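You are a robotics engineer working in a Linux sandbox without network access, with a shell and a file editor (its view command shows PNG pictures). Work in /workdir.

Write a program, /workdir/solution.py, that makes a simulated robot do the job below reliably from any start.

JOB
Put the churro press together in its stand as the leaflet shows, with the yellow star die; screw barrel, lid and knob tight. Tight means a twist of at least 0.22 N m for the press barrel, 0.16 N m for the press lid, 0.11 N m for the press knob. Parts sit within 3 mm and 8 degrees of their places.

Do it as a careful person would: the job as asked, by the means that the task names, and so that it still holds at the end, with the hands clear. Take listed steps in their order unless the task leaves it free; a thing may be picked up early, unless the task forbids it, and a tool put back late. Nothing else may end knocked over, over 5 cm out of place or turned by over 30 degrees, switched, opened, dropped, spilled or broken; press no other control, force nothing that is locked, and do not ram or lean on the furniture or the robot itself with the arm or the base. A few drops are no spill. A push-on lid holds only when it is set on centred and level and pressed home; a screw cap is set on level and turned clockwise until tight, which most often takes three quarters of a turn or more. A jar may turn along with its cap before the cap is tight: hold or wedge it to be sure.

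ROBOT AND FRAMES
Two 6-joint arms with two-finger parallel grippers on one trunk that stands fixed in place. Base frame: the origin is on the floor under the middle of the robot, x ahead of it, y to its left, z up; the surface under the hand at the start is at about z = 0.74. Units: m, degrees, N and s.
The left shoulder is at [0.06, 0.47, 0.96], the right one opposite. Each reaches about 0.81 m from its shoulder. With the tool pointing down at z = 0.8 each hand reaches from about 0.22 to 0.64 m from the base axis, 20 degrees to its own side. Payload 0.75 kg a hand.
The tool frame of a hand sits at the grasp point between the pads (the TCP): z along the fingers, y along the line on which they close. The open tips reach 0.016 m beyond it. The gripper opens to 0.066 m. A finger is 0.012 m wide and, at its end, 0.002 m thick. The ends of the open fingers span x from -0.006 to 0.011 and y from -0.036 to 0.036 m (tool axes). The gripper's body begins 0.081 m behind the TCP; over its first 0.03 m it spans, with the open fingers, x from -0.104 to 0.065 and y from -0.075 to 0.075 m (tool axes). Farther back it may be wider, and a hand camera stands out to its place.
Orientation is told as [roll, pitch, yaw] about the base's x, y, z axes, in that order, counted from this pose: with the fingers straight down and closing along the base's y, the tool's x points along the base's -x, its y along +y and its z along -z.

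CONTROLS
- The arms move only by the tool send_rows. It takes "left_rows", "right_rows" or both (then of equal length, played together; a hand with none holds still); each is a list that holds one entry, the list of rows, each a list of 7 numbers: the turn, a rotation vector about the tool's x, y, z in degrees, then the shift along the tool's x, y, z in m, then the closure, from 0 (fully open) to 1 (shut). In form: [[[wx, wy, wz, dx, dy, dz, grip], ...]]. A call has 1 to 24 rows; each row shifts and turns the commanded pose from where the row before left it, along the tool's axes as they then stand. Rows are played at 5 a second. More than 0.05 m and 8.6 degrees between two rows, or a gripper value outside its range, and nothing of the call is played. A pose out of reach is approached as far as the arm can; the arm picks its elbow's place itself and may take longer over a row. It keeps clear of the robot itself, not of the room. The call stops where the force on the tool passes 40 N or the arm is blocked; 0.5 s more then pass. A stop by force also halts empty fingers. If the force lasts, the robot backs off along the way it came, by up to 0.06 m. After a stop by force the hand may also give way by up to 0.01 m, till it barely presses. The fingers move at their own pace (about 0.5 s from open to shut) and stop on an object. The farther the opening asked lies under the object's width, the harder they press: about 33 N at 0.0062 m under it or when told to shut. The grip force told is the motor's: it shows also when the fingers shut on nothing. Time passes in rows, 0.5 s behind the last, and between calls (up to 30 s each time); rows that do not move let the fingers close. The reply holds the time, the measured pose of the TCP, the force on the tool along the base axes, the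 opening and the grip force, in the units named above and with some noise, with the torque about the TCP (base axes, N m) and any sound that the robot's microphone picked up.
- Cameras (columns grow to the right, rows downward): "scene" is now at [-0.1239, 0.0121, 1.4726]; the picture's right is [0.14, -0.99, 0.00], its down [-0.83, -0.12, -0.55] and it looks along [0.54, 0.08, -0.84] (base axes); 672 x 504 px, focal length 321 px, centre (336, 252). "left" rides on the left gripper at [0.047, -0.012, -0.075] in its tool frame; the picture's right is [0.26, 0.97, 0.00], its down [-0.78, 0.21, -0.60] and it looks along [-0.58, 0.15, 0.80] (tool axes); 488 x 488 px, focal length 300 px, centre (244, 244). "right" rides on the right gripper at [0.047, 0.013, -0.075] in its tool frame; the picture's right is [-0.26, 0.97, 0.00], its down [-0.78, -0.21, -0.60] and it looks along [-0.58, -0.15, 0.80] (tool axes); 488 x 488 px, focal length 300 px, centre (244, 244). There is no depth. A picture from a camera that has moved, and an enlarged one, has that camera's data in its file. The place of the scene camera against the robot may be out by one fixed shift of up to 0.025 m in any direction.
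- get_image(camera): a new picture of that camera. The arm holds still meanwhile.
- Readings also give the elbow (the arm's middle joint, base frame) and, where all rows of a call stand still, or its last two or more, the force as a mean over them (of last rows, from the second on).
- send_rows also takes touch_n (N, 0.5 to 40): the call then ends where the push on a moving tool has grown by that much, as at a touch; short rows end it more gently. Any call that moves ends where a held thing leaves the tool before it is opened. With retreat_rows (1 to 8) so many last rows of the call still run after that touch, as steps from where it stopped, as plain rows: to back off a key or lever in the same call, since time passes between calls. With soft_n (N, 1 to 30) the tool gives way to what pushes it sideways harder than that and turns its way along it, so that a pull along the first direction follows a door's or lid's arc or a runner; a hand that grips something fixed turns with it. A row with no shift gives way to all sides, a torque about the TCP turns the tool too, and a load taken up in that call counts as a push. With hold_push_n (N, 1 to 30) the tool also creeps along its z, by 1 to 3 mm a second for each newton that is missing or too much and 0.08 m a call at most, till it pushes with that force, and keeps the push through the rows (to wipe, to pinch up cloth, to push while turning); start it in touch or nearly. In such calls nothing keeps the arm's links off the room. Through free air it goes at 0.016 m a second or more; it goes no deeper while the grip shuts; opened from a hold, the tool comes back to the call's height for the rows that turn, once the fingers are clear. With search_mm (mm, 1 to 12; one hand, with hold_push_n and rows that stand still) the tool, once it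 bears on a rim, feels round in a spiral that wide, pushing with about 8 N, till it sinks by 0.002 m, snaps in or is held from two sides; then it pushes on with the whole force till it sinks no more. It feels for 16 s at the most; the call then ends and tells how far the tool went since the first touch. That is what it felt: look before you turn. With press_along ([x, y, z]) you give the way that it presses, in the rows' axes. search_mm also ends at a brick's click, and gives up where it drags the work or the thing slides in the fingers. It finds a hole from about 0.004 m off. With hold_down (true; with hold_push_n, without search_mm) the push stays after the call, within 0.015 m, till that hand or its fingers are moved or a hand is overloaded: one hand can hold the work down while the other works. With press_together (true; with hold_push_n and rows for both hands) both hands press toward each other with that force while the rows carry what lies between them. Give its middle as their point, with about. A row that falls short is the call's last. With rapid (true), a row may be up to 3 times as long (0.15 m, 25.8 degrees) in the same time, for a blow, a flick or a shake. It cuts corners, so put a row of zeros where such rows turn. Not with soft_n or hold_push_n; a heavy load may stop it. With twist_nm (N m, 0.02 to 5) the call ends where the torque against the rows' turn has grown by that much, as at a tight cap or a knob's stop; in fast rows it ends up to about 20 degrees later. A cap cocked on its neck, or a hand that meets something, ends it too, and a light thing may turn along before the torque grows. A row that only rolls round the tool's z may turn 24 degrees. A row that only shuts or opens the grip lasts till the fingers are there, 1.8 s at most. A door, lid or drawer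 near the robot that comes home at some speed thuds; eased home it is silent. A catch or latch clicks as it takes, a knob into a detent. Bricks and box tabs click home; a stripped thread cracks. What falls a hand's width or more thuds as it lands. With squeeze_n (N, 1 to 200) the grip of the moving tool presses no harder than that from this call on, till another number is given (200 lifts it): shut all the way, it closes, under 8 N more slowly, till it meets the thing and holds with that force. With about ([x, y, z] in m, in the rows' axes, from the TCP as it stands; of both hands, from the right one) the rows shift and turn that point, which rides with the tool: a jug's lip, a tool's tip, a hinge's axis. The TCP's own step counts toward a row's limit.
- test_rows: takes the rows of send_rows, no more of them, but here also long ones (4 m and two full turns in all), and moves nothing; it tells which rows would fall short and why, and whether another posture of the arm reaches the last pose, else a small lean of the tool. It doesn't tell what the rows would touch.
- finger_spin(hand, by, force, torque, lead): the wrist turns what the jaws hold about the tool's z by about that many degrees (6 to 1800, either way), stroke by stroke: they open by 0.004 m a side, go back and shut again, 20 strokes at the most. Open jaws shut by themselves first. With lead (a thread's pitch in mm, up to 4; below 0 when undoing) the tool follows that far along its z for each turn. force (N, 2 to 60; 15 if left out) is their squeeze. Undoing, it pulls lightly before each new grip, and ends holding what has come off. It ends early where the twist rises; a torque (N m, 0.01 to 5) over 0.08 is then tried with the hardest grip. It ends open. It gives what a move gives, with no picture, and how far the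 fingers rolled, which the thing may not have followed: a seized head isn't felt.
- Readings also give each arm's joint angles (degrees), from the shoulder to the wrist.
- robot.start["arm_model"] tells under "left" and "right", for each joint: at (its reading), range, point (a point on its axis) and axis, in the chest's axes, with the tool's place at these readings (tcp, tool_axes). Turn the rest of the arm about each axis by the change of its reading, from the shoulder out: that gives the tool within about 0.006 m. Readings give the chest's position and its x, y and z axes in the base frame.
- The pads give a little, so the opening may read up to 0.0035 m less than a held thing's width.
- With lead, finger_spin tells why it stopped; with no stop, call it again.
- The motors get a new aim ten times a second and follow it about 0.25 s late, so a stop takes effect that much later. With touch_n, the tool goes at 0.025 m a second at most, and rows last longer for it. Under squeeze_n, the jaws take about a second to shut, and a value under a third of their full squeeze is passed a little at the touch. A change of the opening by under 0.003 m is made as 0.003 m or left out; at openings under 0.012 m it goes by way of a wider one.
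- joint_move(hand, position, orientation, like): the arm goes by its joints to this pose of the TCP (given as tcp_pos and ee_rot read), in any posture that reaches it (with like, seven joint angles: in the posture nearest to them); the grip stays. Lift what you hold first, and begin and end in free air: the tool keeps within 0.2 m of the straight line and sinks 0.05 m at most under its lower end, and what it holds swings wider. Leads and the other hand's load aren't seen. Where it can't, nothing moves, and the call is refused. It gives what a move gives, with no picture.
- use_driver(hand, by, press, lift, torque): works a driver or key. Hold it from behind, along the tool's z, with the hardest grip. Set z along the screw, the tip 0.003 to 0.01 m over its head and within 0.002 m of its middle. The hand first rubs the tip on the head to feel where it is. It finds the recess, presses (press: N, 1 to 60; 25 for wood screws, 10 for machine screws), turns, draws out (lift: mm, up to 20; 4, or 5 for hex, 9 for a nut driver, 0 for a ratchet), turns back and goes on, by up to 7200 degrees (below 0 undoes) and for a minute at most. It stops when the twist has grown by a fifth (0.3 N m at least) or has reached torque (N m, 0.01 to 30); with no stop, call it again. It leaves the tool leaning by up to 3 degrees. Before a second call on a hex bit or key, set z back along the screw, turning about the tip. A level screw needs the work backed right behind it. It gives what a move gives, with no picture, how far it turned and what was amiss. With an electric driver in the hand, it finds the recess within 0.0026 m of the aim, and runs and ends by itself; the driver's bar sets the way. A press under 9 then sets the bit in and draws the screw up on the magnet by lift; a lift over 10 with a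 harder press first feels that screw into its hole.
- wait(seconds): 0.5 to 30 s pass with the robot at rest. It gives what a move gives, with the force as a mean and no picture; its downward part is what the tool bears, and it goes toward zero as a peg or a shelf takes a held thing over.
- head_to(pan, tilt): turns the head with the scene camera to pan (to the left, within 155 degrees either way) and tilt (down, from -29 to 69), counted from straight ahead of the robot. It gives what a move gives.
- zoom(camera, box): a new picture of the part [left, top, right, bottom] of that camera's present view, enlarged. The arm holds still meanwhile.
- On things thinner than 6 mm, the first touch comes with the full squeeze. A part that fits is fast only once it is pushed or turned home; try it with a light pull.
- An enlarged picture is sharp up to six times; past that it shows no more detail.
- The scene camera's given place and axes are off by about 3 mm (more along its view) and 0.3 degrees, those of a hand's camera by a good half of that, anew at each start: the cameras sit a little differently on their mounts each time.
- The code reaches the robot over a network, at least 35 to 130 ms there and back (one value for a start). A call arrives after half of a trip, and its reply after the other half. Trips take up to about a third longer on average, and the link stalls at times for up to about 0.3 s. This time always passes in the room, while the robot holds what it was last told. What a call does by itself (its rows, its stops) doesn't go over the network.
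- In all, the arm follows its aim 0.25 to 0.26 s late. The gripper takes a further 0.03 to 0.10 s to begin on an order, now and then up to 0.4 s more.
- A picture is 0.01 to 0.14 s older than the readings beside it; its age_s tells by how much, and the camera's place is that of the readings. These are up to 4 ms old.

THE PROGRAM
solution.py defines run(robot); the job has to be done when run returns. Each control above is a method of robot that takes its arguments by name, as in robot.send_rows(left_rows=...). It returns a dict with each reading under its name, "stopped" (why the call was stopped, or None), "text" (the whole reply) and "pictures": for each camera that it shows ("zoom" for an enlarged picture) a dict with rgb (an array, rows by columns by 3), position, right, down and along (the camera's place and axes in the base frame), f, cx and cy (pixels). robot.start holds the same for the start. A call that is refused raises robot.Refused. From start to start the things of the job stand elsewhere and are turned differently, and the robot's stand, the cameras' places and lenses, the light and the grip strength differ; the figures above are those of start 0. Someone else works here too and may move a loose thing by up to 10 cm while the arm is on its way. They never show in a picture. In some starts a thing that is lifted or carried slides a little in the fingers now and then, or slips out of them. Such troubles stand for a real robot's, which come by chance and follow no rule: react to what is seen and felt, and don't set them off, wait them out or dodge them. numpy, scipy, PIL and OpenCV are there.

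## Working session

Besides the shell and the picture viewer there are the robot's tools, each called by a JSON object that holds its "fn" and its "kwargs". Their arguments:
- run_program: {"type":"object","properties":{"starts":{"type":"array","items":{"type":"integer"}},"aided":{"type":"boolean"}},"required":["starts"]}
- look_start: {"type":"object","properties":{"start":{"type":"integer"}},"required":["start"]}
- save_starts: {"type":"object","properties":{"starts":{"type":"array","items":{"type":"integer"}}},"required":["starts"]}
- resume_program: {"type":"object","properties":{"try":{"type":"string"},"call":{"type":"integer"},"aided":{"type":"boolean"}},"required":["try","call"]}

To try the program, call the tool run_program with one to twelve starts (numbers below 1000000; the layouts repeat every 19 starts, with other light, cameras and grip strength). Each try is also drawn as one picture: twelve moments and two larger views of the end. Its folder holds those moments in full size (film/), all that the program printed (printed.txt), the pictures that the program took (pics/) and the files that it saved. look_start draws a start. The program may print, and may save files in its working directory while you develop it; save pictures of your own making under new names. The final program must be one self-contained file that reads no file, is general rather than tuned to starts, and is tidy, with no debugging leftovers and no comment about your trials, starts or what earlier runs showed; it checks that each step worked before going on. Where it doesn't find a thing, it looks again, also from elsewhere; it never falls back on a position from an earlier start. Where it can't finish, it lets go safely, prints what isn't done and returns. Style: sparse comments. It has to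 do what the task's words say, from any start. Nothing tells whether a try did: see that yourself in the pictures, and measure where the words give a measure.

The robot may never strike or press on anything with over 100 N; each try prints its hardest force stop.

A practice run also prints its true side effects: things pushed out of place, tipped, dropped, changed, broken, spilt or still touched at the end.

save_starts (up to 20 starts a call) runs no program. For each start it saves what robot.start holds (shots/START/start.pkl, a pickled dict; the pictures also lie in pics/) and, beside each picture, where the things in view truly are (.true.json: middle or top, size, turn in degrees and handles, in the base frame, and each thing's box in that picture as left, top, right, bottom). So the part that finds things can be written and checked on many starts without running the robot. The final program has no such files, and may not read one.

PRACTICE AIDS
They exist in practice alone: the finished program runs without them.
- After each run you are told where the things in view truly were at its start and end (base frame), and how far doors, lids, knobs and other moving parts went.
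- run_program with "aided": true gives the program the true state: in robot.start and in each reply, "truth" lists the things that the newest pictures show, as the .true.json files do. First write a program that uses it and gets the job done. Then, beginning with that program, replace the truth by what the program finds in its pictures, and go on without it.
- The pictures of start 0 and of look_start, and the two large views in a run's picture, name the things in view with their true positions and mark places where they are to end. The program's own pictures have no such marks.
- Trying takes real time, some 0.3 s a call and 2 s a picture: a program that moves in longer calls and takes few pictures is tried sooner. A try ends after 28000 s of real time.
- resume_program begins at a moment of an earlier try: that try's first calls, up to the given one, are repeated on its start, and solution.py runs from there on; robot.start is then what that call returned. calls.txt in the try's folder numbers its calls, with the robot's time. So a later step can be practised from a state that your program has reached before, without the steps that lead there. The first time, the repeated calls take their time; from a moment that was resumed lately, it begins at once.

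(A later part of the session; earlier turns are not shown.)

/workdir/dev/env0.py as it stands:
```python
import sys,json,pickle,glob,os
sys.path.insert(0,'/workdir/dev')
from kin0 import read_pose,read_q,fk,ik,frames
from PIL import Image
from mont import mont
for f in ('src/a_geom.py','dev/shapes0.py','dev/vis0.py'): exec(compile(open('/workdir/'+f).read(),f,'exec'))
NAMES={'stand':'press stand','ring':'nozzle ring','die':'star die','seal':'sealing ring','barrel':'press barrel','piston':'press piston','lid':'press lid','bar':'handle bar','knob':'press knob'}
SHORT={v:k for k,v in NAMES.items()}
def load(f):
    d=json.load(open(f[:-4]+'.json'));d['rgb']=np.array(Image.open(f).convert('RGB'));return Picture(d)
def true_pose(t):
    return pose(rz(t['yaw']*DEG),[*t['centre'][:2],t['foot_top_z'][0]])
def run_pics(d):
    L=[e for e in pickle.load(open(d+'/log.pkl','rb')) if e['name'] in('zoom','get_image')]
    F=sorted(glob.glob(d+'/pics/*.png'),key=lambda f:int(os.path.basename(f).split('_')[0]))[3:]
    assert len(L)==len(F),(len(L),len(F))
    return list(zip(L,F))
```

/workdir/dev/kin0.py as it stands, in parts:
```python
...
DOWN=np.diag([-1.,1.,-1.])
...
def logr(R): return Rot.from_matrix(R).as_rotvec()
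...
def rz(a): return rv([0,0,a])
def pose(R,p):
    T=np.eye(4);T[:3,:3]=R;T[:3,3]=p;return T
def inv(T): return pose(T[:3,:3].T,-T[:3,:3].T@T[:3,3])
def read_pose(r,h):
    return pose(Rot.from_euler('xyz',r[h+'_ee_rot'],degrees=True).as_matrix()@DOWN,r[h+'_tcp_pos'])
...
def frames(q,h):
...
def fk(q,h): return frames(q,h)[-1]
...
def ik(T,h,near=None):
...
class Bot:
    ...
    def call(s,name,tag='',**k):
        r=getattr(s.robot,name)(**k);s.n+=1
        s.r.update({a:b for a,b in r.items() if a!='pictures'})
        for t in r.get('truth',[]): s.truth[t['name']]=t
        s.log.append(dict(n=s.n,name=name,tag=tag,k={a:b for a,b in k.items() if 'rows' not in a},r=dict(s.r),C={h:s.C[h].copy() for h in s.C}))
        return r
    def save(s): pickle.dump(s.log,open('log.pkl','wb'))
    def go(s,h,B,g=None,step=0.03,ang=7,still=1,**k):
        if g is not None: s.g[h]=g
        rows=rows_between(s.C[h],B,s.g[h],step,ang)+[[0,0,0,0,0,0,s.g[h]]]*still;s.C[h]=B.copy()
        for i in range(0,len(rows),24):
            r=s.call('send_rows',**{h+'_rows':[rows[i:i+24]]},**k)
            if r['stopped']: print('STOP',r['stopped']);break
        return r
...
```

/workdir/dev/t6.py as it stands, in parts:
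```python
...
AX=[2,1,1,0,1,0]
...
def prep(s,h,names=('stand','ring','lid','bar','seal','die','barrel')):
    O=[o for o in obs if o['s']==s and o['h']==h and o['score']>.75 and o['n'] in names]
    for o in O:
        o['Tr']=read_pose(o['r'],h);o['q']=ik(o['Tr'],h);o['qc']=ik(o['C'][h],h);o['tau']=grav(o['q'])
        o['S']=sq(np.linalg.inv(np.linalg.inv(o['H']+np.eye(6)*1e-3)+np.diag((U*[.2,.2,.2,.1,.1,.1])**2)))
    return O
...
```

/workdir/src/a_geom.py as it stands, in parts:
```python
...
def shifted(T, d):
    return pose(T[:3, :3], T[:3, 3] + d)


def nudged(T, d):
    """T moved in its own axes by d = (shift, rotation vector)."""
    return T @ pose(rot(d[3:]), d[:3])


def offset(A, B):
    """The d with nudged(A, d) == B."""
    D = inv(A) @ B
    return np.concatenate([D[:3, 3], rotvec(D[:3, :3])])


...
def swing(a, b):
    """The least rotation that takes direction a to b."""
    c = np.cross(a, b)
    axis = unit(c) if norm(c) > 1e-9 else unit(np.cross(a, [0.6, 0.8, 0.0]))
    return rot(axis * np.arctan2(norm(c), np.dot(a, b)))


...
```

```bash
cd /workdir; cat > dev/t7.py <<'EOF'
from t6 import *
def feats(o):
    q=o['q'];e=(o['qc']-q)/DEG
    return dict(off=np.ones(6),tau=o['tau'],stau=np.tanh(o['tau']/.05),dirn=np.tanh(e/.1),err=e,q=q-[0,0,1.8,0,1.1,0],s2=np.sin(2*q),c1=np.cos(q))
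def model(o,h,x,use):
    f=o['ft'];dq=sum(f[k]*x[12+6*i:18+6*i] for i,k in enumerate(use))
    T=fk(o['q']+dq*DEG,h)
    B=pose(p=[.06,.47*SIDE[h],.96])
    T=nudged(B,x[:6]*U)@inv(B)@T
    return nudged(T,x[6:12]*U)@MM_[h]
MM_={}
for h in SIDE:
    Ms=[o['M'] for o in obs if o['h']==h];MM_[h]=nudged(Ms[0],np.mean([offset(Ms[0],m) for m in Ms],0))
def solve(O,h,use,sd):
    for o in O:o['ft']=feats(o)
    sd=np.concatenate([[3,3,3,.3,.3,.01],[3,3,3,.3,.3,.3]]+[np.ones(6)*sd[k] for k in use]);x=np.zeros(len(sd))
    def res(x): return np.array([offset(o['T'],inv(model(o,h,x,use))@o['W']) for o in O])
    S=np.array([o['S'] for o in O])
    for it in range(3):
        r0=res(x);J=np.stack([(res(x+d*1e-3)-r0)/1e-3 for d in np.eye(len(x))],-1)
        A=(S@J).reshape(-1,len(x));b=(S@r0[...,None]).ravel();d=0*x
        for k in range(5):
            w=1/np.sqrt(1+(b+A@d)**2/4) if it else 0*b+1
            d=-np.linalg.solve((A.T*w)@A+np.diag(1/sd**2),(A.T*w)@b+x/sd**2)
        x=x+d
    r=res(x);return x,r,np.sqrt(((S@r[...,None])**2).mean())
if __name__=='__main__':
  sd=dict(off=3,tau=1,stau=.5,dirn=.5,err=.5,q=1,s2=.5,c1=.5)
  for s in (1,2,4,13):
    for h in SIDE:
        O=prep(s,h);print(s,h,len(O))
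        for use in (['off'],['off','tau'],['off','tau','stau'],['off','tau','dirn'],['off','tau','q'],list(sd)):
            x,r,chi=solve(O,h,use,sd);print('  ',use,'chi',chi.round(2),'rms',np.sqrt((r**2).mean(0))[:5])
            if len(use)==2: print('      ',*x.reshape(-1,6))
EOF
time python3 dev/t7.py
```

```text
1 left 36
   ['off'] chi 0.99 rms [0. 0. 0. 0. 0.]
   ['off', 'tau'] chi 0.99 rms [0. 0. 0. 0. 0.]
       [ 2.27  0.77  0.37 -0.09  0.1   0.  ] [ 1.83  1.33 -2.84  0.01  0.21  0.02] [ 0.31  0.26 -0.44 -0.88  1.19  1.63] [ 0.   -0.    0.    0.01  0.11 -0.2 ]
   ['off', 'tau', 'stau'] chi 0.99 rms [0. 0. 0. 0. 0.]
   ['off', 'tau', 'dirn'] chi 0.96 rms [0. 0. 0. 0. 0.]
   ['off', 'tau', 'q'] chi 0.9 rms [0. 0. 0. 0. 0.]
   ['off', 'tau', 'stau', 'dirn', 'err', 'q', 's2', 'c1'] chi 0.85 rms [0. 0. 0. 0. 0.]
1 right 22
   ['off'] chi 2.73 rms [0. 0. 0. 0. 0.]
   ['off', 'tau'] chi 2.7 rms [0. 0. 0. 0. 0.]
       [-1.46 -3.2   0.7   0.23 -0.21 -0.  ] [ 0.47  3.79 -3.77 -0.06 -0.12  0.01] [-1.09  0.41 -0.28  3.51 -0.64  0.89] [ 0.   -0.01  0.05  0.05 -0.1  -0.54]
   ['off', 'tau', 'stau'] chi 2.7 rms [0. 0. 0. 0. 0.]
   ['off', 'tau', 'dirn'] chi 2.68 rms [0. 0. 0. 0. 0.]
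   ['off', 'tau', 'q'] chi 2.69 rms [0. 0. 0. 0. 0.]
   ['off', 'tau', 'stau', 'dirn', 'err', 'q', 's2', 'c1'] chi 2.58 rms [0. 0. 0. 0. 0.]
2 left 36
   ['off'] chi 0.87 rms [0. 0. 0. 0. 0.]
   ['off', 'tau'] chi 0.87 rms [0. 0. 0. 0. 0.]
       [ 0.56 -3.42  1.4   0.2  -0.47 -0.  ] [ 4.56  0.02 -2.9   0.04  0.11  0.03] [-0.7   0.56  0.05  2.72  0.1   3.06] [ 0.   -0.    0.    0.03 -0.01  0.21]
   ['off', 'tau', 'stau'] chi 0.86 rms [0. 0. 0. 0. 0.]
   ['off', 'tau', 'dirn'] chi 0.85 rms [0. 0. 0. 0. 0.]
   ['off', 'tau', 'q'] chi 0.81 rms [0. 0. 0. 0. 0.]
   ['off', 'tau', 'stau', 'dirn', 'err', 'q', 's2', 'c1'] chi 0.72 rms [0. 0. 0. 0. 0.]
2 right 24
   ['off'] chi 2.45 rms [0. 0. 0. 0. 0.]
   ['off', 'tau'] chi 2.37 rms [0. 0. 0. 0. 0.]
       [-0.69 -0.67 -0.37  0.19  0.07  0.  ] [-1.    2.37 -2.53 -0.09  0.25 -0.03] [ 0.41 -0.14 -0.01 -0.84 -0.75 -2.83] [ 0.    0.01  0.04  0.05 -0.03 -0.1 ]
   ['off', 'tau', 'stau'] chi 2.35 rms [0. 0. 0. 0. 0.]
   ['off', 'tau', 'dirn'] chi 2.2 rms [0. 0. 0. 0. 0.]
   ['off', 'tau', 'q'] chi 2.26 rms [0. 0. 0. 0. 0.]
   ['off', 'tau', 'stau', 'dirn', 'err', 'q', 's2', 'c1'] chi 1.82 rms [0. 0. 0. 0. 0.]
4 left 36
   ['off'] chi 0.93 rms [0. 0. 0. 0. 0.]
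   ['off', 'tau'] chi 0.91 rms [0. 0. 0. 0. 0.]
       [ 4.25 -1.26  0.48  0.16  0.35 -0.  ] [ 0.29  4.28 -2.49  0.05  0.   -0.  ] [-0.23  0.18 -0.49  1.03  1.97 -0.26] [ 0.   -0.01 -0.01 -0.09 -0.03  0.03]
   ['off', 'tau', 'stau'] chi 0.9 rms [0. 0. 0. 0. 0.]
   ['off', 'tau', 'dirn'] chi 0.88 rms [0. 0. 0. 0. 0.]
   ['off', 'tau', 'q'] chi 0.87 rms [0. 0. 0. 0. 0.]
   ['off', 'tau', 'stau', 'dirn', 'err', 'q', 's2', 'c1'] chi 0.75 rms [0. 0. 0. 0. 0.]
4 right 23
   ['off'] chi 2.59 rms [0.   0.   0.   0.01 0.  ]
   ['off', 'tau'] chi 2.56 rms [0.   0.   0.   0.01 0.  ]
       [ 7.04  0.41 -2.58  0.02 -0.61  0.  ] [ 0.84  1.78 -3.93  0.03  0.03 -0.05] [ 0.92  0.5   0.17 -2.34  1.71 -4.77] [ 0.    0.   -0.02  0.14 -0.24  0.16]
   ['off', 'tau', 'stau'] chi 2.56 rms [0.   0.   0.   0.01 0.  ]
   ['off', 'tau', 'dirn'] chi 2.53 rms [0.   0.   0.   0.01 0.  ]
   ['off', 'tau', 'q'] chi 2.43 rms [0.   0.   0.   0.01 0.  ]
   ['off', 'tau', 'stau', 'dirn', 'err', 'q', 's2', 'c1'] chi 2.11 rms [0.   0.   0.   0.01 0.  ]
13 left 36
   ['off'] chi 1.0 rms [0. 0. 0. 0. 0.]
   ['off', 'tau'] chi 0.96 rms [0. 0. 0. 0. 0.]
       [-3.23 -2.63  1.67  0.22 -0.07 -0.  ] [ 1.83  2.07 -0.62  0.16  0.08  0.01] [-0.91  0.62 -0.33  3.13 -0.57  0.59] [ 0.   -0.02  0.01 -0.07  0.01  0.3 ]
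   ['off', 'tau', 'stau'] chi 0.95 rms [0. 0. 0. 0. 0.]
   ['off', 'tau', 'dirn'] chi 0.95 rms [0. 0. 0. 0. 0.]
   ['off', 'tau', 'q'] chi 0.93 rms [0. 0. 0. 0. 0.]
   ['off', 'tau', 'stau', 'dirn', 'err', 'q', 's2', 'c1'] chi 0.88 rms [0. 0. 0. 0. 0.]
13 right 21
   ['off'] chi 2.93 rms [0.   0.   0.   0.01 0.01]
   ['off', 'tau'] chi 2.9 rms [0.   0.   0.   0.01 0.01]
       [-1.57 -2.44  0.32  0.25  0.46 -0.  ] [-1.29  2.95 -1.65 -0.06  0.08 -0.01] [-0.7   0.04 -0.77  2.13  0.42 -0.82] [ 0.   -0.01  0.04 -0.03  0.16  0.39]
   ['off', 'tau', 'stau'] chi 2.91 rms [0.   0.   0.   0.01 0.01]
   ['off', 'tau', 'dirn'] chi 2.84 rms [0.   0.   0.   0.01 0.01]
   ['off', 'tau', 'q'] chi 2.81 rms [0.   0.   0.   0.01 0.01]
   ['off', 'tau', 'stau', 'dirn', 'err', 'q', 's2', 'c1'] chi 2.62 rms [0.   0.   0.   0.01 0.01]
real	0m17.362s
user	0m17.466s
sys	0m0.078s
```

```bash
cd /workdir; cat > dev/t8.py <<'EOF'
from t7 import *
ST=(1,2,4,13,14,18);names=list(PAR)
V={};SD={}
def var(k,sd): V[k]=np.zeros(len(sd));SD[k]=np.array(sd,float)
O=[]
for s in ST:
    for h in SIDE:
        O+=prep(s,h,names) ;var(('off',s,h),[3]*6);var(('mount',s,h),[2,2,2,.2,.2,.2]);var(('base',s,h),[float(sys.argv[1])]*3+[float(sys.argv[1])*.1]*2+[1e-3]);var(('link',s,h),[float(sys.argv[2])]*3)
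        var(('gain',s,h),[float(sys.argv[3])]*6)
    var(('scene',s),[15]*3+[.5]*3)
    for o in obs:
        if o['s']==s and o['h']=='scene' and o['score']>.7:
            o['S']=sq(np.linalg.inv(np.linalg.inv(o['H']+np.eye(6)*1e-3)+np.diag((U*[.2,.2,.2,.1,.1,.1])**2)));O.append(o)
for o in O:
    o['ok']=('obj',o['s'],o['n'],round(o['W'][0,3],2));var(o['ok'],[.3,.3,.4])
    o['keys']=[o['ok'],('shape',o['n'])]+([('scene',o['s'])] if o['h']=='scene' else [(k,o['s'],o['h']) for k in('off','mount','base','link','gain')]+[('m',o['h']),'tau','stau','dirn','link'])
    if o['h']!='scene': o['ft']=feats(o)
for n in names: var(('shape',n),[2,.5])
for h in SIDE: var(('m',h),[4,4,4,.4,.4,.4])
var('tau',[.5]*6);var('stau',[.001,.001,.001,.3,.3,.3]);var('dirn',[.3]*6);var('link',[1,1,.01])
def res(o):
    v=V[o['ok']];sc,dz=V['shape',o['n']];s,h=o['s'],o['h']
    W=shifted(o['W'],[v[0]*MM,v[1]*MM,dz*MM])@pose(rz(v[2]*DEG))
    if h=='scene': cam=nudged(o['told'],V['scene',s]*U)
    else:
        f=o['ft'];F=frames(o['q']+DEG*(V['off',s,h]+V['gain',s,h]*f['q']+sum(V[k]*f[k] for k in('tau','stau','dirn'))),h);L=(V['link']+V['link',s,h])*MM
        T=shifted(F[-1],L[0]*F[1][:3,2]+L[1]*F[2][:3,0]+L[2]*F[6][:3,2]);B=pose(p=[.06,.47*SIDE[h],.96])
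        cam=nudged(nudged(B,V['base',s,h]*U)@inv(B)@T,np.r_[(V['mount',s,h]+V['m',h])[:3]*MM,0,0,0])@nudged(MM_[h],np.r_[0,0,0,(V['mount',s,h]+V['m',h])[3:]*DEG])
    T=inv(cam)@W;T[:3,3]/=1+sc/100
    if o['n'] not in('stand','ring','bar'): T[:3,:3]=swing(o['T'][:3,2],T[:3,2])@o['T'][:3,:3]
    return offset(o['T'],T)
idx={};n=0
for k in V: idx[k]=slice(n,n+len(V[k]));n+=len(V[k])
sd=np.concatenate(list(SD.values()))
for it in range(4):
    A=np.zeros((len(O),6,n));b=np.zeros((len(O),6))
    for i,o in enumerate(O):
        r=res(o);b[i]=o['S']@r
        for k in o['keys']:
            for j in range(len(V[k])):
                V[k][j]+=1e-3;A[i,:,idx[k].start+j]=o['S']@(res(o)-r)/1e-3;V[k][j]-=1e-3
    A=A.reshape(-1,n);b=b.ravel();x=np.concatenate(list(V.values()));d=0*x
    for k in range(4):
        w=1/(1+(b+A@d)**2/6) if it and k else 0*b+1
        d=-np.linalg.solve((A.T*w)@A+np.diag(1/sd**2),(A.T*w)@b+x/sd**2)
    for k in V: V[k]+=d[idx[k]]
e=b+A@d;Hh=(A.T*w)@A+np.diag(1/sd**2);C=np.sqrt(np.diag(np.linalg.inv(Hh)))
print('cost',(6*np.log(1+e**2/6)).sum(),(((x+d)/sd)**2).sum(),'logdet',np.linalg.slogdet(Hh)[1]+2*np.log(sd).sum())
for k in V:
    if isinstance(k,str) or k[0] in('shape','m'): print(k,V[k].round(3).tolist(),C[idx[k]].round(2).tolist())
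for g in('off','mount','base','link','scene','gain'):
    X=np.array([V[k] for k in V if k[0]==g]);print(g,'mean',X.mean(0),'sd',X.std(0))
for nme in names:
    for sc in(0,1):
        oo=[o for o in O if o['n']==nme and (o['h']=='scene')==sc]
        if oo and len(sys.argv)>4: print(nme,sc,len(oo),np.sqrt(np.mean([(res(o)/U)**2 for o in oo],0)),np.sqrt(np.mean([(o['S']@res(o))**2 for o in oo],0)))
print({h:nudged(shifted(MM_[h],V['m',h][:3]*MM),np.r_[0,0,0,V['m',h][3:]*DEG])[:3].round(4).tolist() for h in SIDE})
pickle.dump((V,MM_),open('dev/V.pkl','wb'))
EOF
time python3 dev/t8.py 1 1 .3 | head -1;  python3 dev/t8.py 1 0.001 .001 | head -1; python3 dev/t8.py .001 1 .001 | head -1; python3 dev/t8.py .001 .001 .2 | head -1; python3 dev/t8.py 0.001 0.001 .001 v
```

```text
cost 1269.4189381164815 280.99443693880596 logdet 2396.403339749004
cost 1304.8242911026857 335.007072740342 logdet 2085.2738996755584
cost 2542.074752397797 468.48988562829834 logdet 2010.603249755835
cost 2334.8199959974527 329.4944465611452 logdet 2173.697607451293
cost 3118.4758003667785 528.522386109056 logdet 1917.9902395720374
('shape', 'stand') [-0.064, 0.024] [0.04, 0.16]
('shape', 'ring') [0.029, -0.05] [0.04, 0.16]
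('shape', 'die') [-0.4, -0.134] [0.05, 0.17]
('shape', 'seal') [-0.575, -0.292] [0.05, 0.17]
('shape', 'barrel') [-0.818, 0.492] [0.05, 0.18]
('shape', 'piston') [-0.995, 0.965] [0.07, 0.22]
('shape', 'lid') [1.546, -0.725] [0.05, 0.17]
('shape', 'bar') [-0.149, -0.506] [0.04, 0.17]
('shape', 'knob') [-0.88, -1.119] [0.06, 0.17]
('m', 'left') [0.979, 2.387, -1.442, 0.131, -0.067, 0.096] [0.81, 0.86, 0.81, 0.08, 0.24, 0.31]
('m', 'right') [-0.252, 2.135, -2.27, 0.036, 0.147, -0.112] [0.81, 0.86, 0.81, 0.08, 0.24, 0.31]
tau [0.0, -0.01, -0.004, -0.111, 0.07, -0.003] [0.5, 0.0, 0.01, 0.04, 0.03, 0.5]
stau [0.0, 0.0, -0.0, -0.012, 0.001, 0.027] [0.0, 0.0, 0.0, 0.01, 0.01, 0.04]
dirn [-0.003, -0.002, 0.0, 0.016, 0.007, 0.008] [0.0, 0.0, 0.0, 0.0, 0.0, 0.01]
link [-0.216, 0.067, -0.0] [0.07, 0.13, 0.01]
off mean [-0.06  0.26 -0.19  0.47  0.39 -0.09] sd [0.83 0.34 0.49 2.23 1.12 2.23]
mount mean [ 0.02  0.09 -0.08  0.    0.   -0.  ] sd [1.22 1.12 1.5  0.11 0.11 0.09]
base mean [ 0. -0.  0. -0. -0. -0.] sd [0. 0. 0. 0. 0. 0.]
link mean [-0.  0. -0.] sd [0. 0. 0.]
scene mean [-1.64  8.05 10.13 -0.03 -0.14 -0.03] sd [9.21 4.57 6.48 0.2  0.11 0.1 ]
gain mean [-0. -0. -0. -0.  0. -0.] sd [0. 0. 0. 0. 0. 0.]
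stand 0 106 [0.3  0.41 0.42 0.17 0.16 0.11] [0.7  0.88 1.   1.16 1.53 1.87]
stand 1 6 [0.46 0.26 0.37 0.09 0.07 0.22] [0.56 0.56 1.03 0.52 1.41 1.75]
ring 0 72 [0.29 0.29 0.3  0.17 0.16 0.07] [0.51 0.66 0.95 0.77 1.41 1.66]
ring 1 6 [0.91 1.33 1.81 0.16 0.06 0.35] [0.91 0.62 0.62 1.02 1.01 0.63]
die 0 36 [0.41 0.23 0.34 0.22 0.3  0.  ] [0.   0.58 0.83 1.08 1.84 1.47]
die 1 6 [1.78 1.4  2.6  0.13 0.27 0.  ] [0.   0.25 0.63 1.37 1.57 1.03]
seal 0 36 [0.29 0.37 0.61 0.19 0.25 0.  ] [0.   0.45 0.53 1.81 1.67 1.38]
seal 1 6 [1.21 2.2  2.58 0.23 0.12 0.  ] [0.   0.62 0.18 0.81 1.46 0.6 ]
barrel 0 32 [0.68 0.45 0.63 0.37 0.2  0.  ] [0.   2.16 0.99 1.56 2.08 3.19]
barrel 1 6 [0.59 0.59 0.54 0.19 0.14 0.  ] [0.   1.34 0.35 1.05 0.96 1.24]
piston 0 16 [1.18 0.95 3.52 0.56 0.66 0.  ] [0.   2.84 1.16 4.67 2.38 3.26]
piston 1 5 [2.17 2.39 4.31 0.44 0.4  0.  ] [0.   2.27 0.39 0.89 0.94 0.75]
lid 0 34 [0.35 0.41 0.69 0.18 0.18 0.  ] [0.   0.56 0.99 1.57 2.05 2.45]
lid 1 6 [2.37 2.63 3.67 0.21 0.21 0.  ] [0.   0.66 0.63 1.66 2.04 0.78]
bar 0 36 [0.36 0.52 0.49 0.86 0.46 0.25] [2.24 1.4  0.93 0.68 1.56 2.06]
bar 1 6 [0.39 0.94 1.35 0.14 0.29 0.21] [0.39 0.58 0.83 1.   1.01 0.76]
knob 0 35 [0.43 0.44 0.61 1.51 1.05 0.  ] [0.   0.62 4.14 1.43 1.39 1.46]
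knob 1 5 [2.7  1.35 3.4  0.31 0.53 0.  ] [0.   0.64 0.54 1.94 1.39 1.45]
{'left': [[0.2538, -0.7775, -0.5754, 0.0476], [0.9672, 0.2039, 0.1511, -0.012], [-0.0002, -0.5949, 0.8038, -0.0762]], 'right': [[-0.2531, -0.7765, -0.577, 0.0484], [0.9674, -0.2036, -0.1503, 0.013], [-0.0008, -0.5963, 0.8028, -0.0775]]}
real	0m20.912s
user	0m21.549s
sys	0m0.118s
```

```bash
cd /workdir; echo "for k in V:
    if k[0]=='base': print(k,V[k],V[('off',)+k[1:]],V[('mount',)+k[1:]],V['scene',k[1]])" >> dev/t8.py;  python3 dev/t8.py 2 0.001 .001 v
```

```text
cost 1274.5680982790172 170.5022409939154 logdet 2159.090638359624
('shape', 'stand') [-0.107, -0.296] [0.04, 0.18]
('shape', 'ring') [-0.05, -0.101] [0.04, 0.18]
('shape', 'die') [-0.593, -0.132] [0.05, 0.2]
('shape', 'seal') [-0.75, -0.068] [0.05, 0.19]
('shape', 'barrel') [-0.981, 0.742] [0.05, 0.19]
('shape', 'piston') [-1.001, 1.003] [0.07, 0.22]
('shape', 'lid') [1.467, -0.414] [0.05, 0.19]
('shape', 'bar') [-0.27, -0.34] [0.04, 0.18]
('shape', 'knob') [-1.103, -0.282] [0.06, 0.2]
('m', 'left') [1.177, 2.432, -1.315, 0.081, -0.094, 0.068] [0.81, 0.86, 0.82, 0.08, 0.24, 0.31]
('m', 'right') [-0.619, 2.24, -1.734, 0.044, 0.131, -0.118] [0.81, 0.86, 0.82, 0.08, 0.24, 0.31]
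tau [0.0, -0.007, -0.005, -0.009, -0.01, -0.025] [0.5, 0.0, 0.01, 0.04, 0.03, 0.5]
stau [0.0, 0.0, -0.0, -0.0, -0.0, -0.0] [0.0, 0.0, 0.0, 0.01, 0.01, 0.04]
dirn [0.0, 0.001, 0.003, -0.002, 0.004, 0.01] [0.0, 0.0, 0.0, 0.0, 0.0, 0.01]
link [-0.203, -0.269, -0.0] [0.08, 0.14, 0.01]
off mean [-0.14  0.21 -0.07  0.49  0.38 -0.09] sd [0.7  0.22 0.28 2.19 1.1  2.11]
mount mean [ 0.01  0.1  -0.06  0.    0.   -0.  ] sd [1.15 1.06 1.45 0.09 0.06 0.05]
base mean [ 1.27 -0.5  -0.03  0.05 -0.05 -0.  ] sd [2.95 1.76 0.68 0.16 0.28 0.  ]
link mean [-0. -0. -0.] sd [0. 0. 0.]
scene mean [-1.98  7.8  10.75 -0.04 -0.1  -0.  ] sd [8.96 4.89 6.69 0.17 0.12 0.09]
gain mean [-0. -0. -0. -0.  0. -0.] sd [0. 0. 0. 0. 0. 0.]
stand 0 106 [0.18 0.18 0.15 0.07 0.06 0.06] [0.3  0.38 0.39 0.47 0.74 0.73]
stand 1 6 [0.15 0.13 0.3  0.06 0.06 0.05] [0.2  0.35 0.3  0.44 0.37 0.37]
ring 0 72 [0.16 0.15 0.18 0.08 0.08 0.06] [0.33 0.32 0.41 0.59 0.59 0.72]
ring 1 6 [0.78 1.12 1.57 0.13 0.07 0.13] [0.37 0.31 0.58 0.83 0.13 0.35]
die 0 36 [0.22 0.14 0.27 0.19 0.28 0.  ] [0.   0.46 0.61 0.78 0.63 0.6 ]
die 1 6 [1.42 1.06 2.15 0.15 0.24 0.  ] [0.   0.27 0.55 1.32 0.37 0.28]
seal 0 36 [0.14 0.15 0.24 0.16 0.19 0.  ] [0.   0.27 0.37 0.43 0.62 0.7 ]
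seal 1 6 [1.01 1.79 2.17 0.2  0.11 0.  ] [0.   0.55 0.16 0.57 0.2  0.17]
barrel 0 32 [0.35 0.37 0.46 0.4  0.18 0.  ] [0.   2.22 0.4  1.38 0.85 1.84]
barrel 1 6 [0.62 0.73 0.7  0.17 0.15 0.  ] [0.   1.25 0.35 1.49 0.4  0.65]
piston 0 16 [1.08 0.79 3.47 0.58 0.69 0.  ] [0.   2.98 0.45 4.38 0.9  0.71]
piston 1 5 [2.24 2.26 4.2  0.46 0.38 0.  ] [0.   2.26 0.25 0.88 0.51 0.41]
lid 0 34 [0.17 0.15 0.16 0.08 0.08 0.  ] [0.   0.24 0.39 0.43 0.69 0.6 ]
lid 1 6 [2.13 2.58 3.62 0.21 0.2  0.  ] [0.   0.64 0.64 1.58 0.24 0.2 ]
bar 0 36 [0.2  0.36 0.42 0.88 0.39 0.23] [2.27 1.31 0.29 0.7  0.66 0.62]
bar 1 6 [0.33 0.7  1.12 0.13 0.28 0.17] [0.31 0.61 0.32 0.95 0.32 0.34]
knob 0 35 [0.27 0.42 0.29 1.56 1.07 0.  ] [0.   0.63 4.26 0.87 0.61 0.5 ]
knob 1 5 [1.99 1.03 2.8  0.31 0.54 0.  ] [0.   0.64 0.54 1.56 0.23 0.48]
{'left': [[0.254, -0.7769, -0.5762, 0.0478], [0.9672, 0.2043, 0.1509, -0.012], [0.0005, -0.5956, 0.8033, -0.0761]], 'right': [[-0.2532, -0.7766, -0.5769, 0.0481], [0.9674, -0.2036, -0.1506, 0.0131], [-0.0005, -0.5962, 0.8028, -0.077]]}
('base', 1, 'left') [ 2.5   0.55 -0.71 -0.08  0.08  0.  ] [ 0.3   0.2  -0.37 -0.86  1.21  1.41] [ 0.04 -0.91 -1.53  0.15  0.04  0.05] [ 9.06  2.52 12.7   0.1  -0.01  0.11]
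('base', 1, 'right') [-1.74 -2.78  0.13  0.17 -0.17 -0.  ] [-1.13  0.27 -0.01  3.5  -0.66  1.07] [ 0.96  1.22 -1.29 -0.14  0.05  0.03] [ 9.06  2.52 12.7   0.1  -0.01  0.11]
('base', 2, 'left') [ 0.89 -2.83  0.64  0.26 -0.38 -0.  ] [-0.78  0.46  0.06  2.73  0.1   3.01] [ 2.82 -2.15 -1.33  0.07  0.03  0.05] [ 8.63  1.51 19.61 -0.1   0.07 -0.05]
('base', 2, 'right') [-1.72  0.58  0.13 -0.03  0.09  0.  ] [ 0.27  0.07 -0.04 -0.83 -0.62 -2.65] [-0.32 -0.42 -0.54  0.1   0.08  0.05] [ 8.63  1.51 19.61 -0.1   0.07 -0.05]
('base', 4, 'left') [ 4.82 -1.31 -1.04  0.16  0.34 -0.  ] [-0.26 -0.09 -0.42  1.02  2.01 -0.31] [-1.16  2.05 -0.99 -0.04  0.01 -0.01] [-12.38   9.43  15.7    0.05  -0.23   0.08]
('base', 4, 'right') [ 5.62  1.34 -0.69 -0.15 -0.49  0.  ] [ 0.78  0.56  0.1  -2.37  1.5  -4.74] [ 1.39 -0.8  -1.37 -0.05 -0.04 -0.05] [-12.38   9.43  15.7    0.05  -0.23   0.08]
('base', 13, 'left') [-1.83 -2.78  0.23  0.28  0.01 -0.  ] [-0.98  0.08  0.    3.14 -0.59  0.45] [ 0.48  0.02  0.58  0.04 -0.08 -0.06] [-9.79 10.58  3.62 -0.39 -0.24 -0.02]
('base', 13, 'right') [-0.8  -1.66 -0.92  0.19  0.42 -0.  ] [-0.67 -0.01 -0.59  2.12  0.52 -0.38] [-0.81  0.53 -0.33  0.03  0.05  0.03] [-9.79 10.58  3.62 -0.39 -0.24 -0.02]
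('base', 14, 'left') [ 6.6   1.69  0.18 -0.19  0.22  0.  ] [ 0.25  0.06 -0.15 -0.97  2.05  3.06] [-1.06  0.71  1.15 -0.12  0.08  0.08] [-9.72  6.91 12.48  0.08 -0.02  0.03]
('base', 14, 'right') [-0.43  1.41  1.46 -0.11 -0.25  0.  ] [ 0.65  0.38  0.34 -1.94 -0.86 -0.55] [-0.91 -0.08 -0.24  0.09 -0.1  -0.08] [-9.72  6.91 12.48  0.08 -0.02  0.03]
('base', 18, 'left') [ 2.58  1.49  0.17 -0.07 -0.32  0.  ] [ 0.83  0.58 -0.21 -2.43  0.98 -0.11] [-0.81  0.89  1.79 -0.08 -0.1  -0.08] [ 2.33 15.85  0.38  0.05 -0.14 -0.18]
('base', 18, 'right') [-1.21 -1.62  0.02  0.16 -0.09 -0.  ] [-0.91  0.02  0.41  2.74 -1.03 -1.32] [-0.46  0.11  3.35 -0.01 -0.01 -0.02] [ 2.33 15.85  0.38  0.05 -0.14 -0.18]
```

```bash
cd /workdir; cat dev/kin0.py > solution.py; cat >> solution.py <<'EOF'
def run(robot):
    b=Bot(robot);rng=np.random.default_rng(1)
    H=('left','right')
    def goq(Q,still=1,tag=''):
        k={}
        for h in H:
            rows=[]
            for q in Q[h]:
                T=fk(q,h);D=inv(b.C[h])@T;b.C[h]=T
                rows.append([*map(float,np.degrees(logr(D[:3,:3]))),*map(float,D[:3,3]),0])
            k[h+'_rows']=[rows+[[0]*7]*still]
        b.call('send_rows',tag,**k)
    for P in ([0.45,0.17,0.98],[0.30,0.25,0.99]):
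        q0={}
        for h,s in(('left',1),('right',-1)):
            T=pose(rz(-0.6*s)@DOWN,[P[0],P[1]*s,P[2]-(0.14 if s>0 else 0)]);b.go(h,T,still=2);q0[h]=ik(T,h)
        q=dict(q0)
        for sg in (1,-1,1):
            dirn=sg*np.array([1,1,1,1,-1,1])
            for i,st in enumerate([2.5]+[0.05]*6+[0.15]*5+[0.5]*3+[0]):
                q={h:q[h]+np.radians(st)*dirn*(0.5 if (i==0 and sg==1 and q[h] is q0[h]) else 1) for h in H};goq({h:[q[h]] for h in H},1,'step')
        for i in range(6):
            q={h:q0[h]+np.radians(rng.uniform(-1,1,6)) for h in H}
            amp=np.radians([.6,2,1.4,1.5,.8,.8])
            goq({h:[q[h]+amp*(1-k/22)*(1 if (k//2)%2 else -1) for k in range(22)] for h in H},2,'dither')
    b.save()
EOF
```

```text
(no output)
```

{"fn": "run_program", "kwargs": {"starts": [1,2]}}

```text
start 1: the program crashed; ended at 54 s after 51 calls; force stops 0; side effects: none; picture: runs/006_start1/film.png
truly, at the start (base frame, m): press stand middle [0.458, 0.028, 0.765], turned -96.0 degrees; nozzle ring middle [0.472, 0.235, 0.758], turned -54.0 degrees; star die middle [0.305, 0.298, 0.749], turned 177.0 degrees; sealing ring middle [0.483, 0.33, 0.756], turned -90.0 degrees; press piston middle [0.557, -0.294, 0.838], turned 165.0 degrees; handle bar middle [0.403, -0.188, 0.754], turned 61.0 degrees; press barrel middle [0.491, -0.102, 0.811], turned 19.0 degrees; press lid middle [0.499, -0.204, 0.757], turned 58.0 degrees; press knob middle [0.33, -0.34, 0.753], turned 135.0 degrees; barrel tray middle [0.438, -0.2, 0.749], turned -90.0 degrees; flat die middle [0.393, 0.2, 0.758], turned -90.0 degrees; nozzle tray middle [0.438, 0.28, 0.749], turned -90.0 degrees; round die middle [0.393, 0.36, 0.758], turned -90.0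 degrees
truly, at the end (base frame, m): press stand middle [0.458, 0.028, 0.765], turned -96.0 degrees; nozzle ring middle [0.472, 0.235, 0.758], turned -54.0 degrees; star die middle [0.305, 0.298, 0.749], turned 177.0 degrees; sealing ring middle [0.483, 0.33, 0.756], turned -90.0 degrees; press piston middle [0.557, -0.294, 0.838], turned 165.0 degrees; handle bar middle [0.403, -0.188, 0.754], turned 61.0 degrees; press barrel middle [0.491, -0.102, 0.811], turned 19.0 degrees; press lid middle [0.499, -0.204, 0.757], turned 58.0 degrees; press knob middle [0.33, -0.34, 0.753], turned 135.0 degrees; flat die middle [0.393, 0.2, 0.758], turned -90.0 degrees; nozzle tray middle [0.438, 0.28, 0.749], turned -90.0 degrees; round die middle [0.393, 0.36, 0.758], turned -90.0 degrees; barrel tray middle [0.438, -0.2, 0.749], turned -90.0 degrees; churro press leaflet middle [0.731, 0.042, 0.873], turned -82.0 degrees; yellow t-shirt middle [0.691, 0.518, 0.777], its own corners (two of the hem, then the upper outer ends) [[0.688, 0.522, 0.769], [0.697, 0.513, 0.746], [0.713, 0.587, 0.746], [0.702, 0.438, 0.766]], the middle of its top edge [0.753, 0.522, 0.75], 21% lying open; white wash basket middle [0.698, 0.525, 0.78], turned 0.0 degrees
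Traceback (most recent call last):
  File "solution.py", line 127, in run
    goq({h:[q[h]+amp*(1-k/22)*(1 if (k//2)%2 else -1) for k in range(22)] for h in H},2,'dither')
    ~~~^^^^^^^^^^^^^^^^^^^^^^^^^^^^^^^^^^^^^^^^^^^^^^^^^^^^^^^^^^^^^^^^^^^^^^^^^^^^^^^^^^^^^^^^^^
  File "solution.py", line 114, in goq
    b.call('send_rows',tag,**k)
    ~~~~~~^^^^^^^^^^^^^^^^^^^^^
  File "solution.py", line 60, in call
    r=getattr(s.robot,name)(**k);s.n+=1
Refused: row 1 steps farther than a row can; nothing moved

start 2: the program crashed; ended at 55 s after 51 calls; force stops 0; side effects: none; picture: runs/006_start2/film.png
truly, at the start (base frame, m): press stand middle [0.484, -0.013, 0.765], turned -95.0 degrees; nozzle ring middle [0.475, 0.133, 0.758], turned 82.0 degrees; star die middle [0.311, 0.27, 0.749], turned 45.0 degrees; sealing ring middle [0.483, 0.28, 0.756], turned -90.0 degrees; press piston middle [0.53, -0.418, 0.838], turned 57.0 degrees; handle bar middle [0.388, -0.21, 0.754], turned -90.0 degrees; press barrel middle [0.445, -0.16, 0.811], turned -32.0 degrees; press lid middle [0.421, -0.437, 0.751], turned 103.0 degrees; press knob middle [0.327, -0.32, 0.753], turned 85.0 degrees; flat die middle [0.393, 0.15, 0.758], turned -90.0 degrees; barrel tray middle [0.438, -0.25, 0.749], turned -90.0 degrees; nozzle tray middle [0.438, 0.23, 0.749], turned -90.0 degrees; round die middle [0.393, 0.31, 0.758], turned -90.0 degrees
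truly, at the end (base frame, m): press stand middle [0.484, -0.013, 0.765], turned -95.0 degrees; nozzle ring middle [0.475, 0.133, 0.758], turned 82.0 degrees; star die middle [0.311, 0.27, 0.749], turned 45.0 degrees; sealing ring middle [0.483, 0.28, 0.756], turned -90.0 degrees; press piston middle [0.53, -0.418, 0.838], turned 57.0 degrees; handle bar middle [0.388, -0.21, 0.754], turned -90.0 degrees; press barrel middle [0.445, -0.16, 0.811], turned -32.0 degrees; press lid middle [0.421, -0.437, 0.751], turned 103.0 degrees; press knob middle [0.327, -0.32, 0.753], turned 85.0 degrees; nozzle tray middle [0.438, 0.23, 0.749], turned -90.0 degrees; flat die middle [0.393, 0.15, 0.758], turned -90.0 degrees; round die middle [0.393, 0.31, 0.758], turned -90.0 degrees; barrel tray middle [0.438, -0.25, 0.749], turned -90.0 degrees; yellow t-shirt middle [0.691, 0.468, 0.777], its own corners (two of the hem, then the upper outer ends) [[0.688, 0.472, 0.769], [0.697, 0.463, 0.746], [0.712, 0.537, 0.746], [0.702, 0.388, 0.766]], the middle of its top edge [0.753, 0.472, 0.75], 21% lying open; churro press leaflet middle [0.735, -0.02, 0.873], turned -96.0 degrees; white wash basket middle [0.698, 0.475, 0.78], turned 0.0 degrees
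Traceback (most recent call last):
  File "solution.py", line 127, in run
    goq({h:[q[h]+amp*(1-k/22)*(1 if (k//2)%2 else -1) for k in range(22)] for h in H},2,'dither')
    ~~~^^^^^^^^^^^^^^^^^^^^^^^^^^^^^^^^^^^^^^^^^^^^^^^^^^^^^^^^^^^^^^^^^^^^^^^^^^^^^^^^^^^^^^^^^^
  File "solution.py", line 114, in goq
    b.call('send_rows',tag,**k)
    ~~~~~~^^^^^^^^^^^^^^^^^^^^^
  File "solution.py", line 60, in call
    r=getattr(s.robot,name)(**k);s.n+=1
Refused: row 1 steps farther than a row can; nothing moved
```

```bash
cd /workdir; cat > dev/t9.py <<'EOF'
from t6 import *
for s in (1,):
    L=pickle.load(open(f'runs/006_start{s}/log.pkl','rb'))
    for h in ('left',):
        pq=None
        for e in L[1:60]:
            qc=ik(e['C'][h],h);q=ik(read_pose(e['r'],h),h)
            F=frames(q,h);Jt=np.array([np.r_[np.cross(F[j][:3,AX[j]],F[6][:3,3]-F[j][:3,3]),F[j][:3,AX[j]]] for j in range(6)])
            if pq is not None: print(e['tag'][:1],'%5.2f'%((qc-pq)[0]/DEG),(qc-q)/DEG,Jt@np.r_[e['r'][h+'_wrist_force'],e['r'][h+'_moment']])
            pq=qc
EOF
python3 dev/t9.py
```

```text
Traceback (most recent call last):
  File "/workdir/dev/t9.py", line 3, in <module>
    L=pickle.load(open(f'runs/006_start{s}/log.pkl','rb'))
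                  ~~~~^^^^^^^^^^^^^^^^^^^^^^^^^^^^^^^^^^^
FileNotFoundError: [Errno 2] No such file or directory: 'runs/006_start1/log.pkl'
```

```bash
cd /workdir; python3 - <<'EOF'
s=open('solution.py').read()
s=s.replace("            amp=np","            for h in H: b.go(h,fk(q[h],h),still=0)\n            amp=np").replace("[2.5]+","[3.2]+").replace("goq({h:[q[h]] for h in H},1,'step')","goq({h:[q[h]-np.radians(st)*dirn*(i==0)*0.3,q[h]] for h in H},1,'step')").replace("range(6):\n            q=","range(4):\n            q=")
open('solution.py','w').write(s)
EOF
```

```text
(no output)
```

{"fn": "run_program", "kwargs": {"starts": [1], "aided": true}}

```text
start 1: the program crashed; ended at 67 s after 53 calls; force stops 0; side effects: none; picture: runs/007_start1/film.png
truly, at the start (base frame, m): press stand middle [0.458, 0.028, 0.765], turned -96.0 degrees; nozzle ring middle [0.472, 0.235, 0.758], turned -54.0 degrees; star die middle [0.305, 0.298, 0.749], turned 177.0 degrees; sealing ring middle [0.483, 0.33, 0.756], turned -90.0 degrees; press piston middle [0.557, -0.294, 0.838], turned 165.0 degrees; handle bar middle [0.403, -0.188, 0.754], turned 61.0 degrees; press barrel middle [0.491, -0.102, 0.811], turned 19.0 degrees; press lid middle [0.499, -0.204, 0.757], turned 58.0 degrees; press knob middle [0.33, -0.34, 0.753], turned 135.0 degrees; barrel tray middle [0.438, -0.2, 0.749], turned -90.0 degrees; flat die middle [0.393, 0.2, 0.758], turned -90.0 degrees; nozzle tray middle [0.438, 0.28, 0.749], turned -90.0 degrees; round die middle [0.393, 0.36, 0.758], turned -90.0 degrees
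truly, at the end (base frame, m): press stand middle [0.458, 0.028, 0.765], turned -96.0 degrees; nozzle ring middle [0.477, 0.272, 0.758], turned -56.0 degrees; star die middle [0.305, 0.298, 0.749], turned 177.0 degrees; sealing ring middle [0.483, 0.33, 0.756], turned -90.0 degrees; press piston middle [0.557, -0.294, 0.838], turned 165.0 degrees; handle bar middle [0.403, -0.188, 0.754], turned 61.0 degrees; press barrel middle [0.491, -0.102, 0.811], turned 19.0 degrees; press lid middle [0.499, -0.204, 0.757], turned 58.0 degrees; press knob middle [0.33, -0.34, 0.753], turned 135.0 degrees; flat die middle [0.393, 0.2, 0.758], turned -90.0 degrees; nozzle tray middle [0.438, 0.28, 0.749], turned -90.0 degrees; round die middle [0.393, 0.36, 0.758], turned -90.0 degrees; barrel tray middle [0.438, -0.2, 0.749], turned -90.0 degrees; churro press leaflet middle [0.731, 0.042, 0.873], turned -82.0 degrees; yellow t-shirt middle [0.691, 0.518, 0.777], its own corners (two of the hem, then the upper outer ends) [[0.688, 0.522, 0.769], [0.697, 0.513, 0.746], [0.713, 0.587, 0.746], [0.702, 0.438, 0.766]], the middle of its top edge [0.753, 0.522, 0.75], 21% lying open; white wash basket middle [0.698, 0.525, 0.78], turned 0.0 degrees
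Traceback (most recent call last):
  File "solution.py", line 128, in run
    goq({h:[q[h]+amp*(1-k/22)*(1 if (k//2)%2 else -1) for k in range(22)] for h in H},2,'dither')
    ~~~^^^^^^^^^^^^^^^^^^^^^^^^^^^^^^^^^^^^^^^^^^^^^^^^^^^^^^^^^^^^^^^^^^^^^^^^^^^^^^^^^^^^^^^^^^
  File "solution.py", line 114, in goq
    b.call('send_rows',tag,**k)
    ~~~~~~^^^^^^^^^^^^^^^^^^^^^
  File "solution.py", line 60, in call
    r=getattr(s.robot,name)(**k);s.n+=1
Refused: row 3 steps farther than a row can; nothing moved
```

```bash
cd /workdir; sed -i 's/006_/007_/; s/L\[1:60\]/L[1:62]/; s/if pq is not None:/if pq is not None and e["tag"]:/' dev/t9.py; python3 dev/t9.py
```

```text
Traceback (most recent call last):
  File "/workdir/dev/t9.py", line 3, in <module>
    L=pickle.load(open(f'runs/007_start{s}/log.pkl','rb'))
                  ~~~~^^^^^^^^^^^^^^^^^^^^^^^^^^^^^^^^^^^
FileNotFoundError: [Errno 2] No such file or directory: 'runs/007_start1/log.pkl'
```

```bash
cd /workdir; python3 - <<'EOF'
s=open('solution.py').read()
s=s.replace("range(4):\n            q=","range(0):\n            q=").replace("0.14 if s>0","0.08 if s>0")
open('solution.py','w').write(s)
EOF
```

```text
(no output)
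```

{"fn": "run_program", "kwargs": {"starts": [2], "aided": true}}

```text
start 2: the program ran to its end; ended at 127 s after 100 calls; force stops 0; side effects: none; picture: runs/008_start2/film.png
truly, at the start (base frame, m): press stand middle [0.484, -0.013, 0.765], turned -95.0 degrees; nozzle ring middle [0.475, 0.133, 0.758], turned 82.0 degrees; star die middle [0.311, 0.27, 0.749], turned 45.0 degrees; sealing ring middle [0.483, 0.28, 0.756], turned -90.0 degrees; press piston middle [0.53, -0.418, 0.838], turned 57.0 degrees; handle bar middle [0.388, -0.21, 0.754], turned -90.0 degrees; press barrel middle [0.445, -0.16, 0.811], turned -32.0 degrees; press lid middle [0.421, -0.437, 0.751], turned 103.0 degrees; press knob middle [0.327, -0.32, 0.753], turned 85.0 degrees; flat die middle [0.393, 0.15, 0.758], turned -90.0 degrees; barrel tray middle [0.438, -0.25, 0.749], turned -90.0 degrees; nozzle tray middle [0.438, 0.23, 0.749], turned -90.0 degrees; round die middle [0.393, 0.31, 0.758], turned -90.0 degrees
truly, at the end (base frame, m): press stand middle [0.484, -0.013, 0.765], turned -95.0 degrees; nozzle ring middle [0.475, 0.133, 0.758], turned 82.0 degrees; star die middle [0.311, 0.27, 0.749], turned 45.0 degrees; sealing ring middle [0.483, 0.28, 0.756], turned -90.0 degrees; press piston middle [0.53, -0.418, 0.838], turned 57.0 degrees; handle bar middle [0.388, -0.21, 0.754], turned -90.0 degrees; press barrel middle [0.445, -0.16, 0.811], turned -32.0 degrees; press lid middle [0.421, -0.437, 0.751], turned 103.0 degrees; press knob middle [0.327, -0.32, 0.753], turned 85.0 degrees; round die middle [0.393, 0.31, 0.758], turned -90.0 degrees; nozzle tray middle [0.438, 0.23, 0.749], turned -90.0 degrees; flat die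 middle [0.393, 0.15, 0.758], turned -90.0 degrees; barrel tray middle [0.438, -0.25, 0.749], turned -90.0 degrees; yellow t-shirt middle [0.691, 0.468, 0.777], its own corners (two of the hem, then the upper outer ends) [[0.688, 0.472, 0.769], [0.697, 0.463, 0.746], [0.712, 0.537, 0.746], [0.702, 0.388, 0.766]], the middle of its top edge [0.753, 0.472, 0.75], 21% lying open; white wash basket middle [0.698, 0.475, 0.78], turned 0.0 degrees
```

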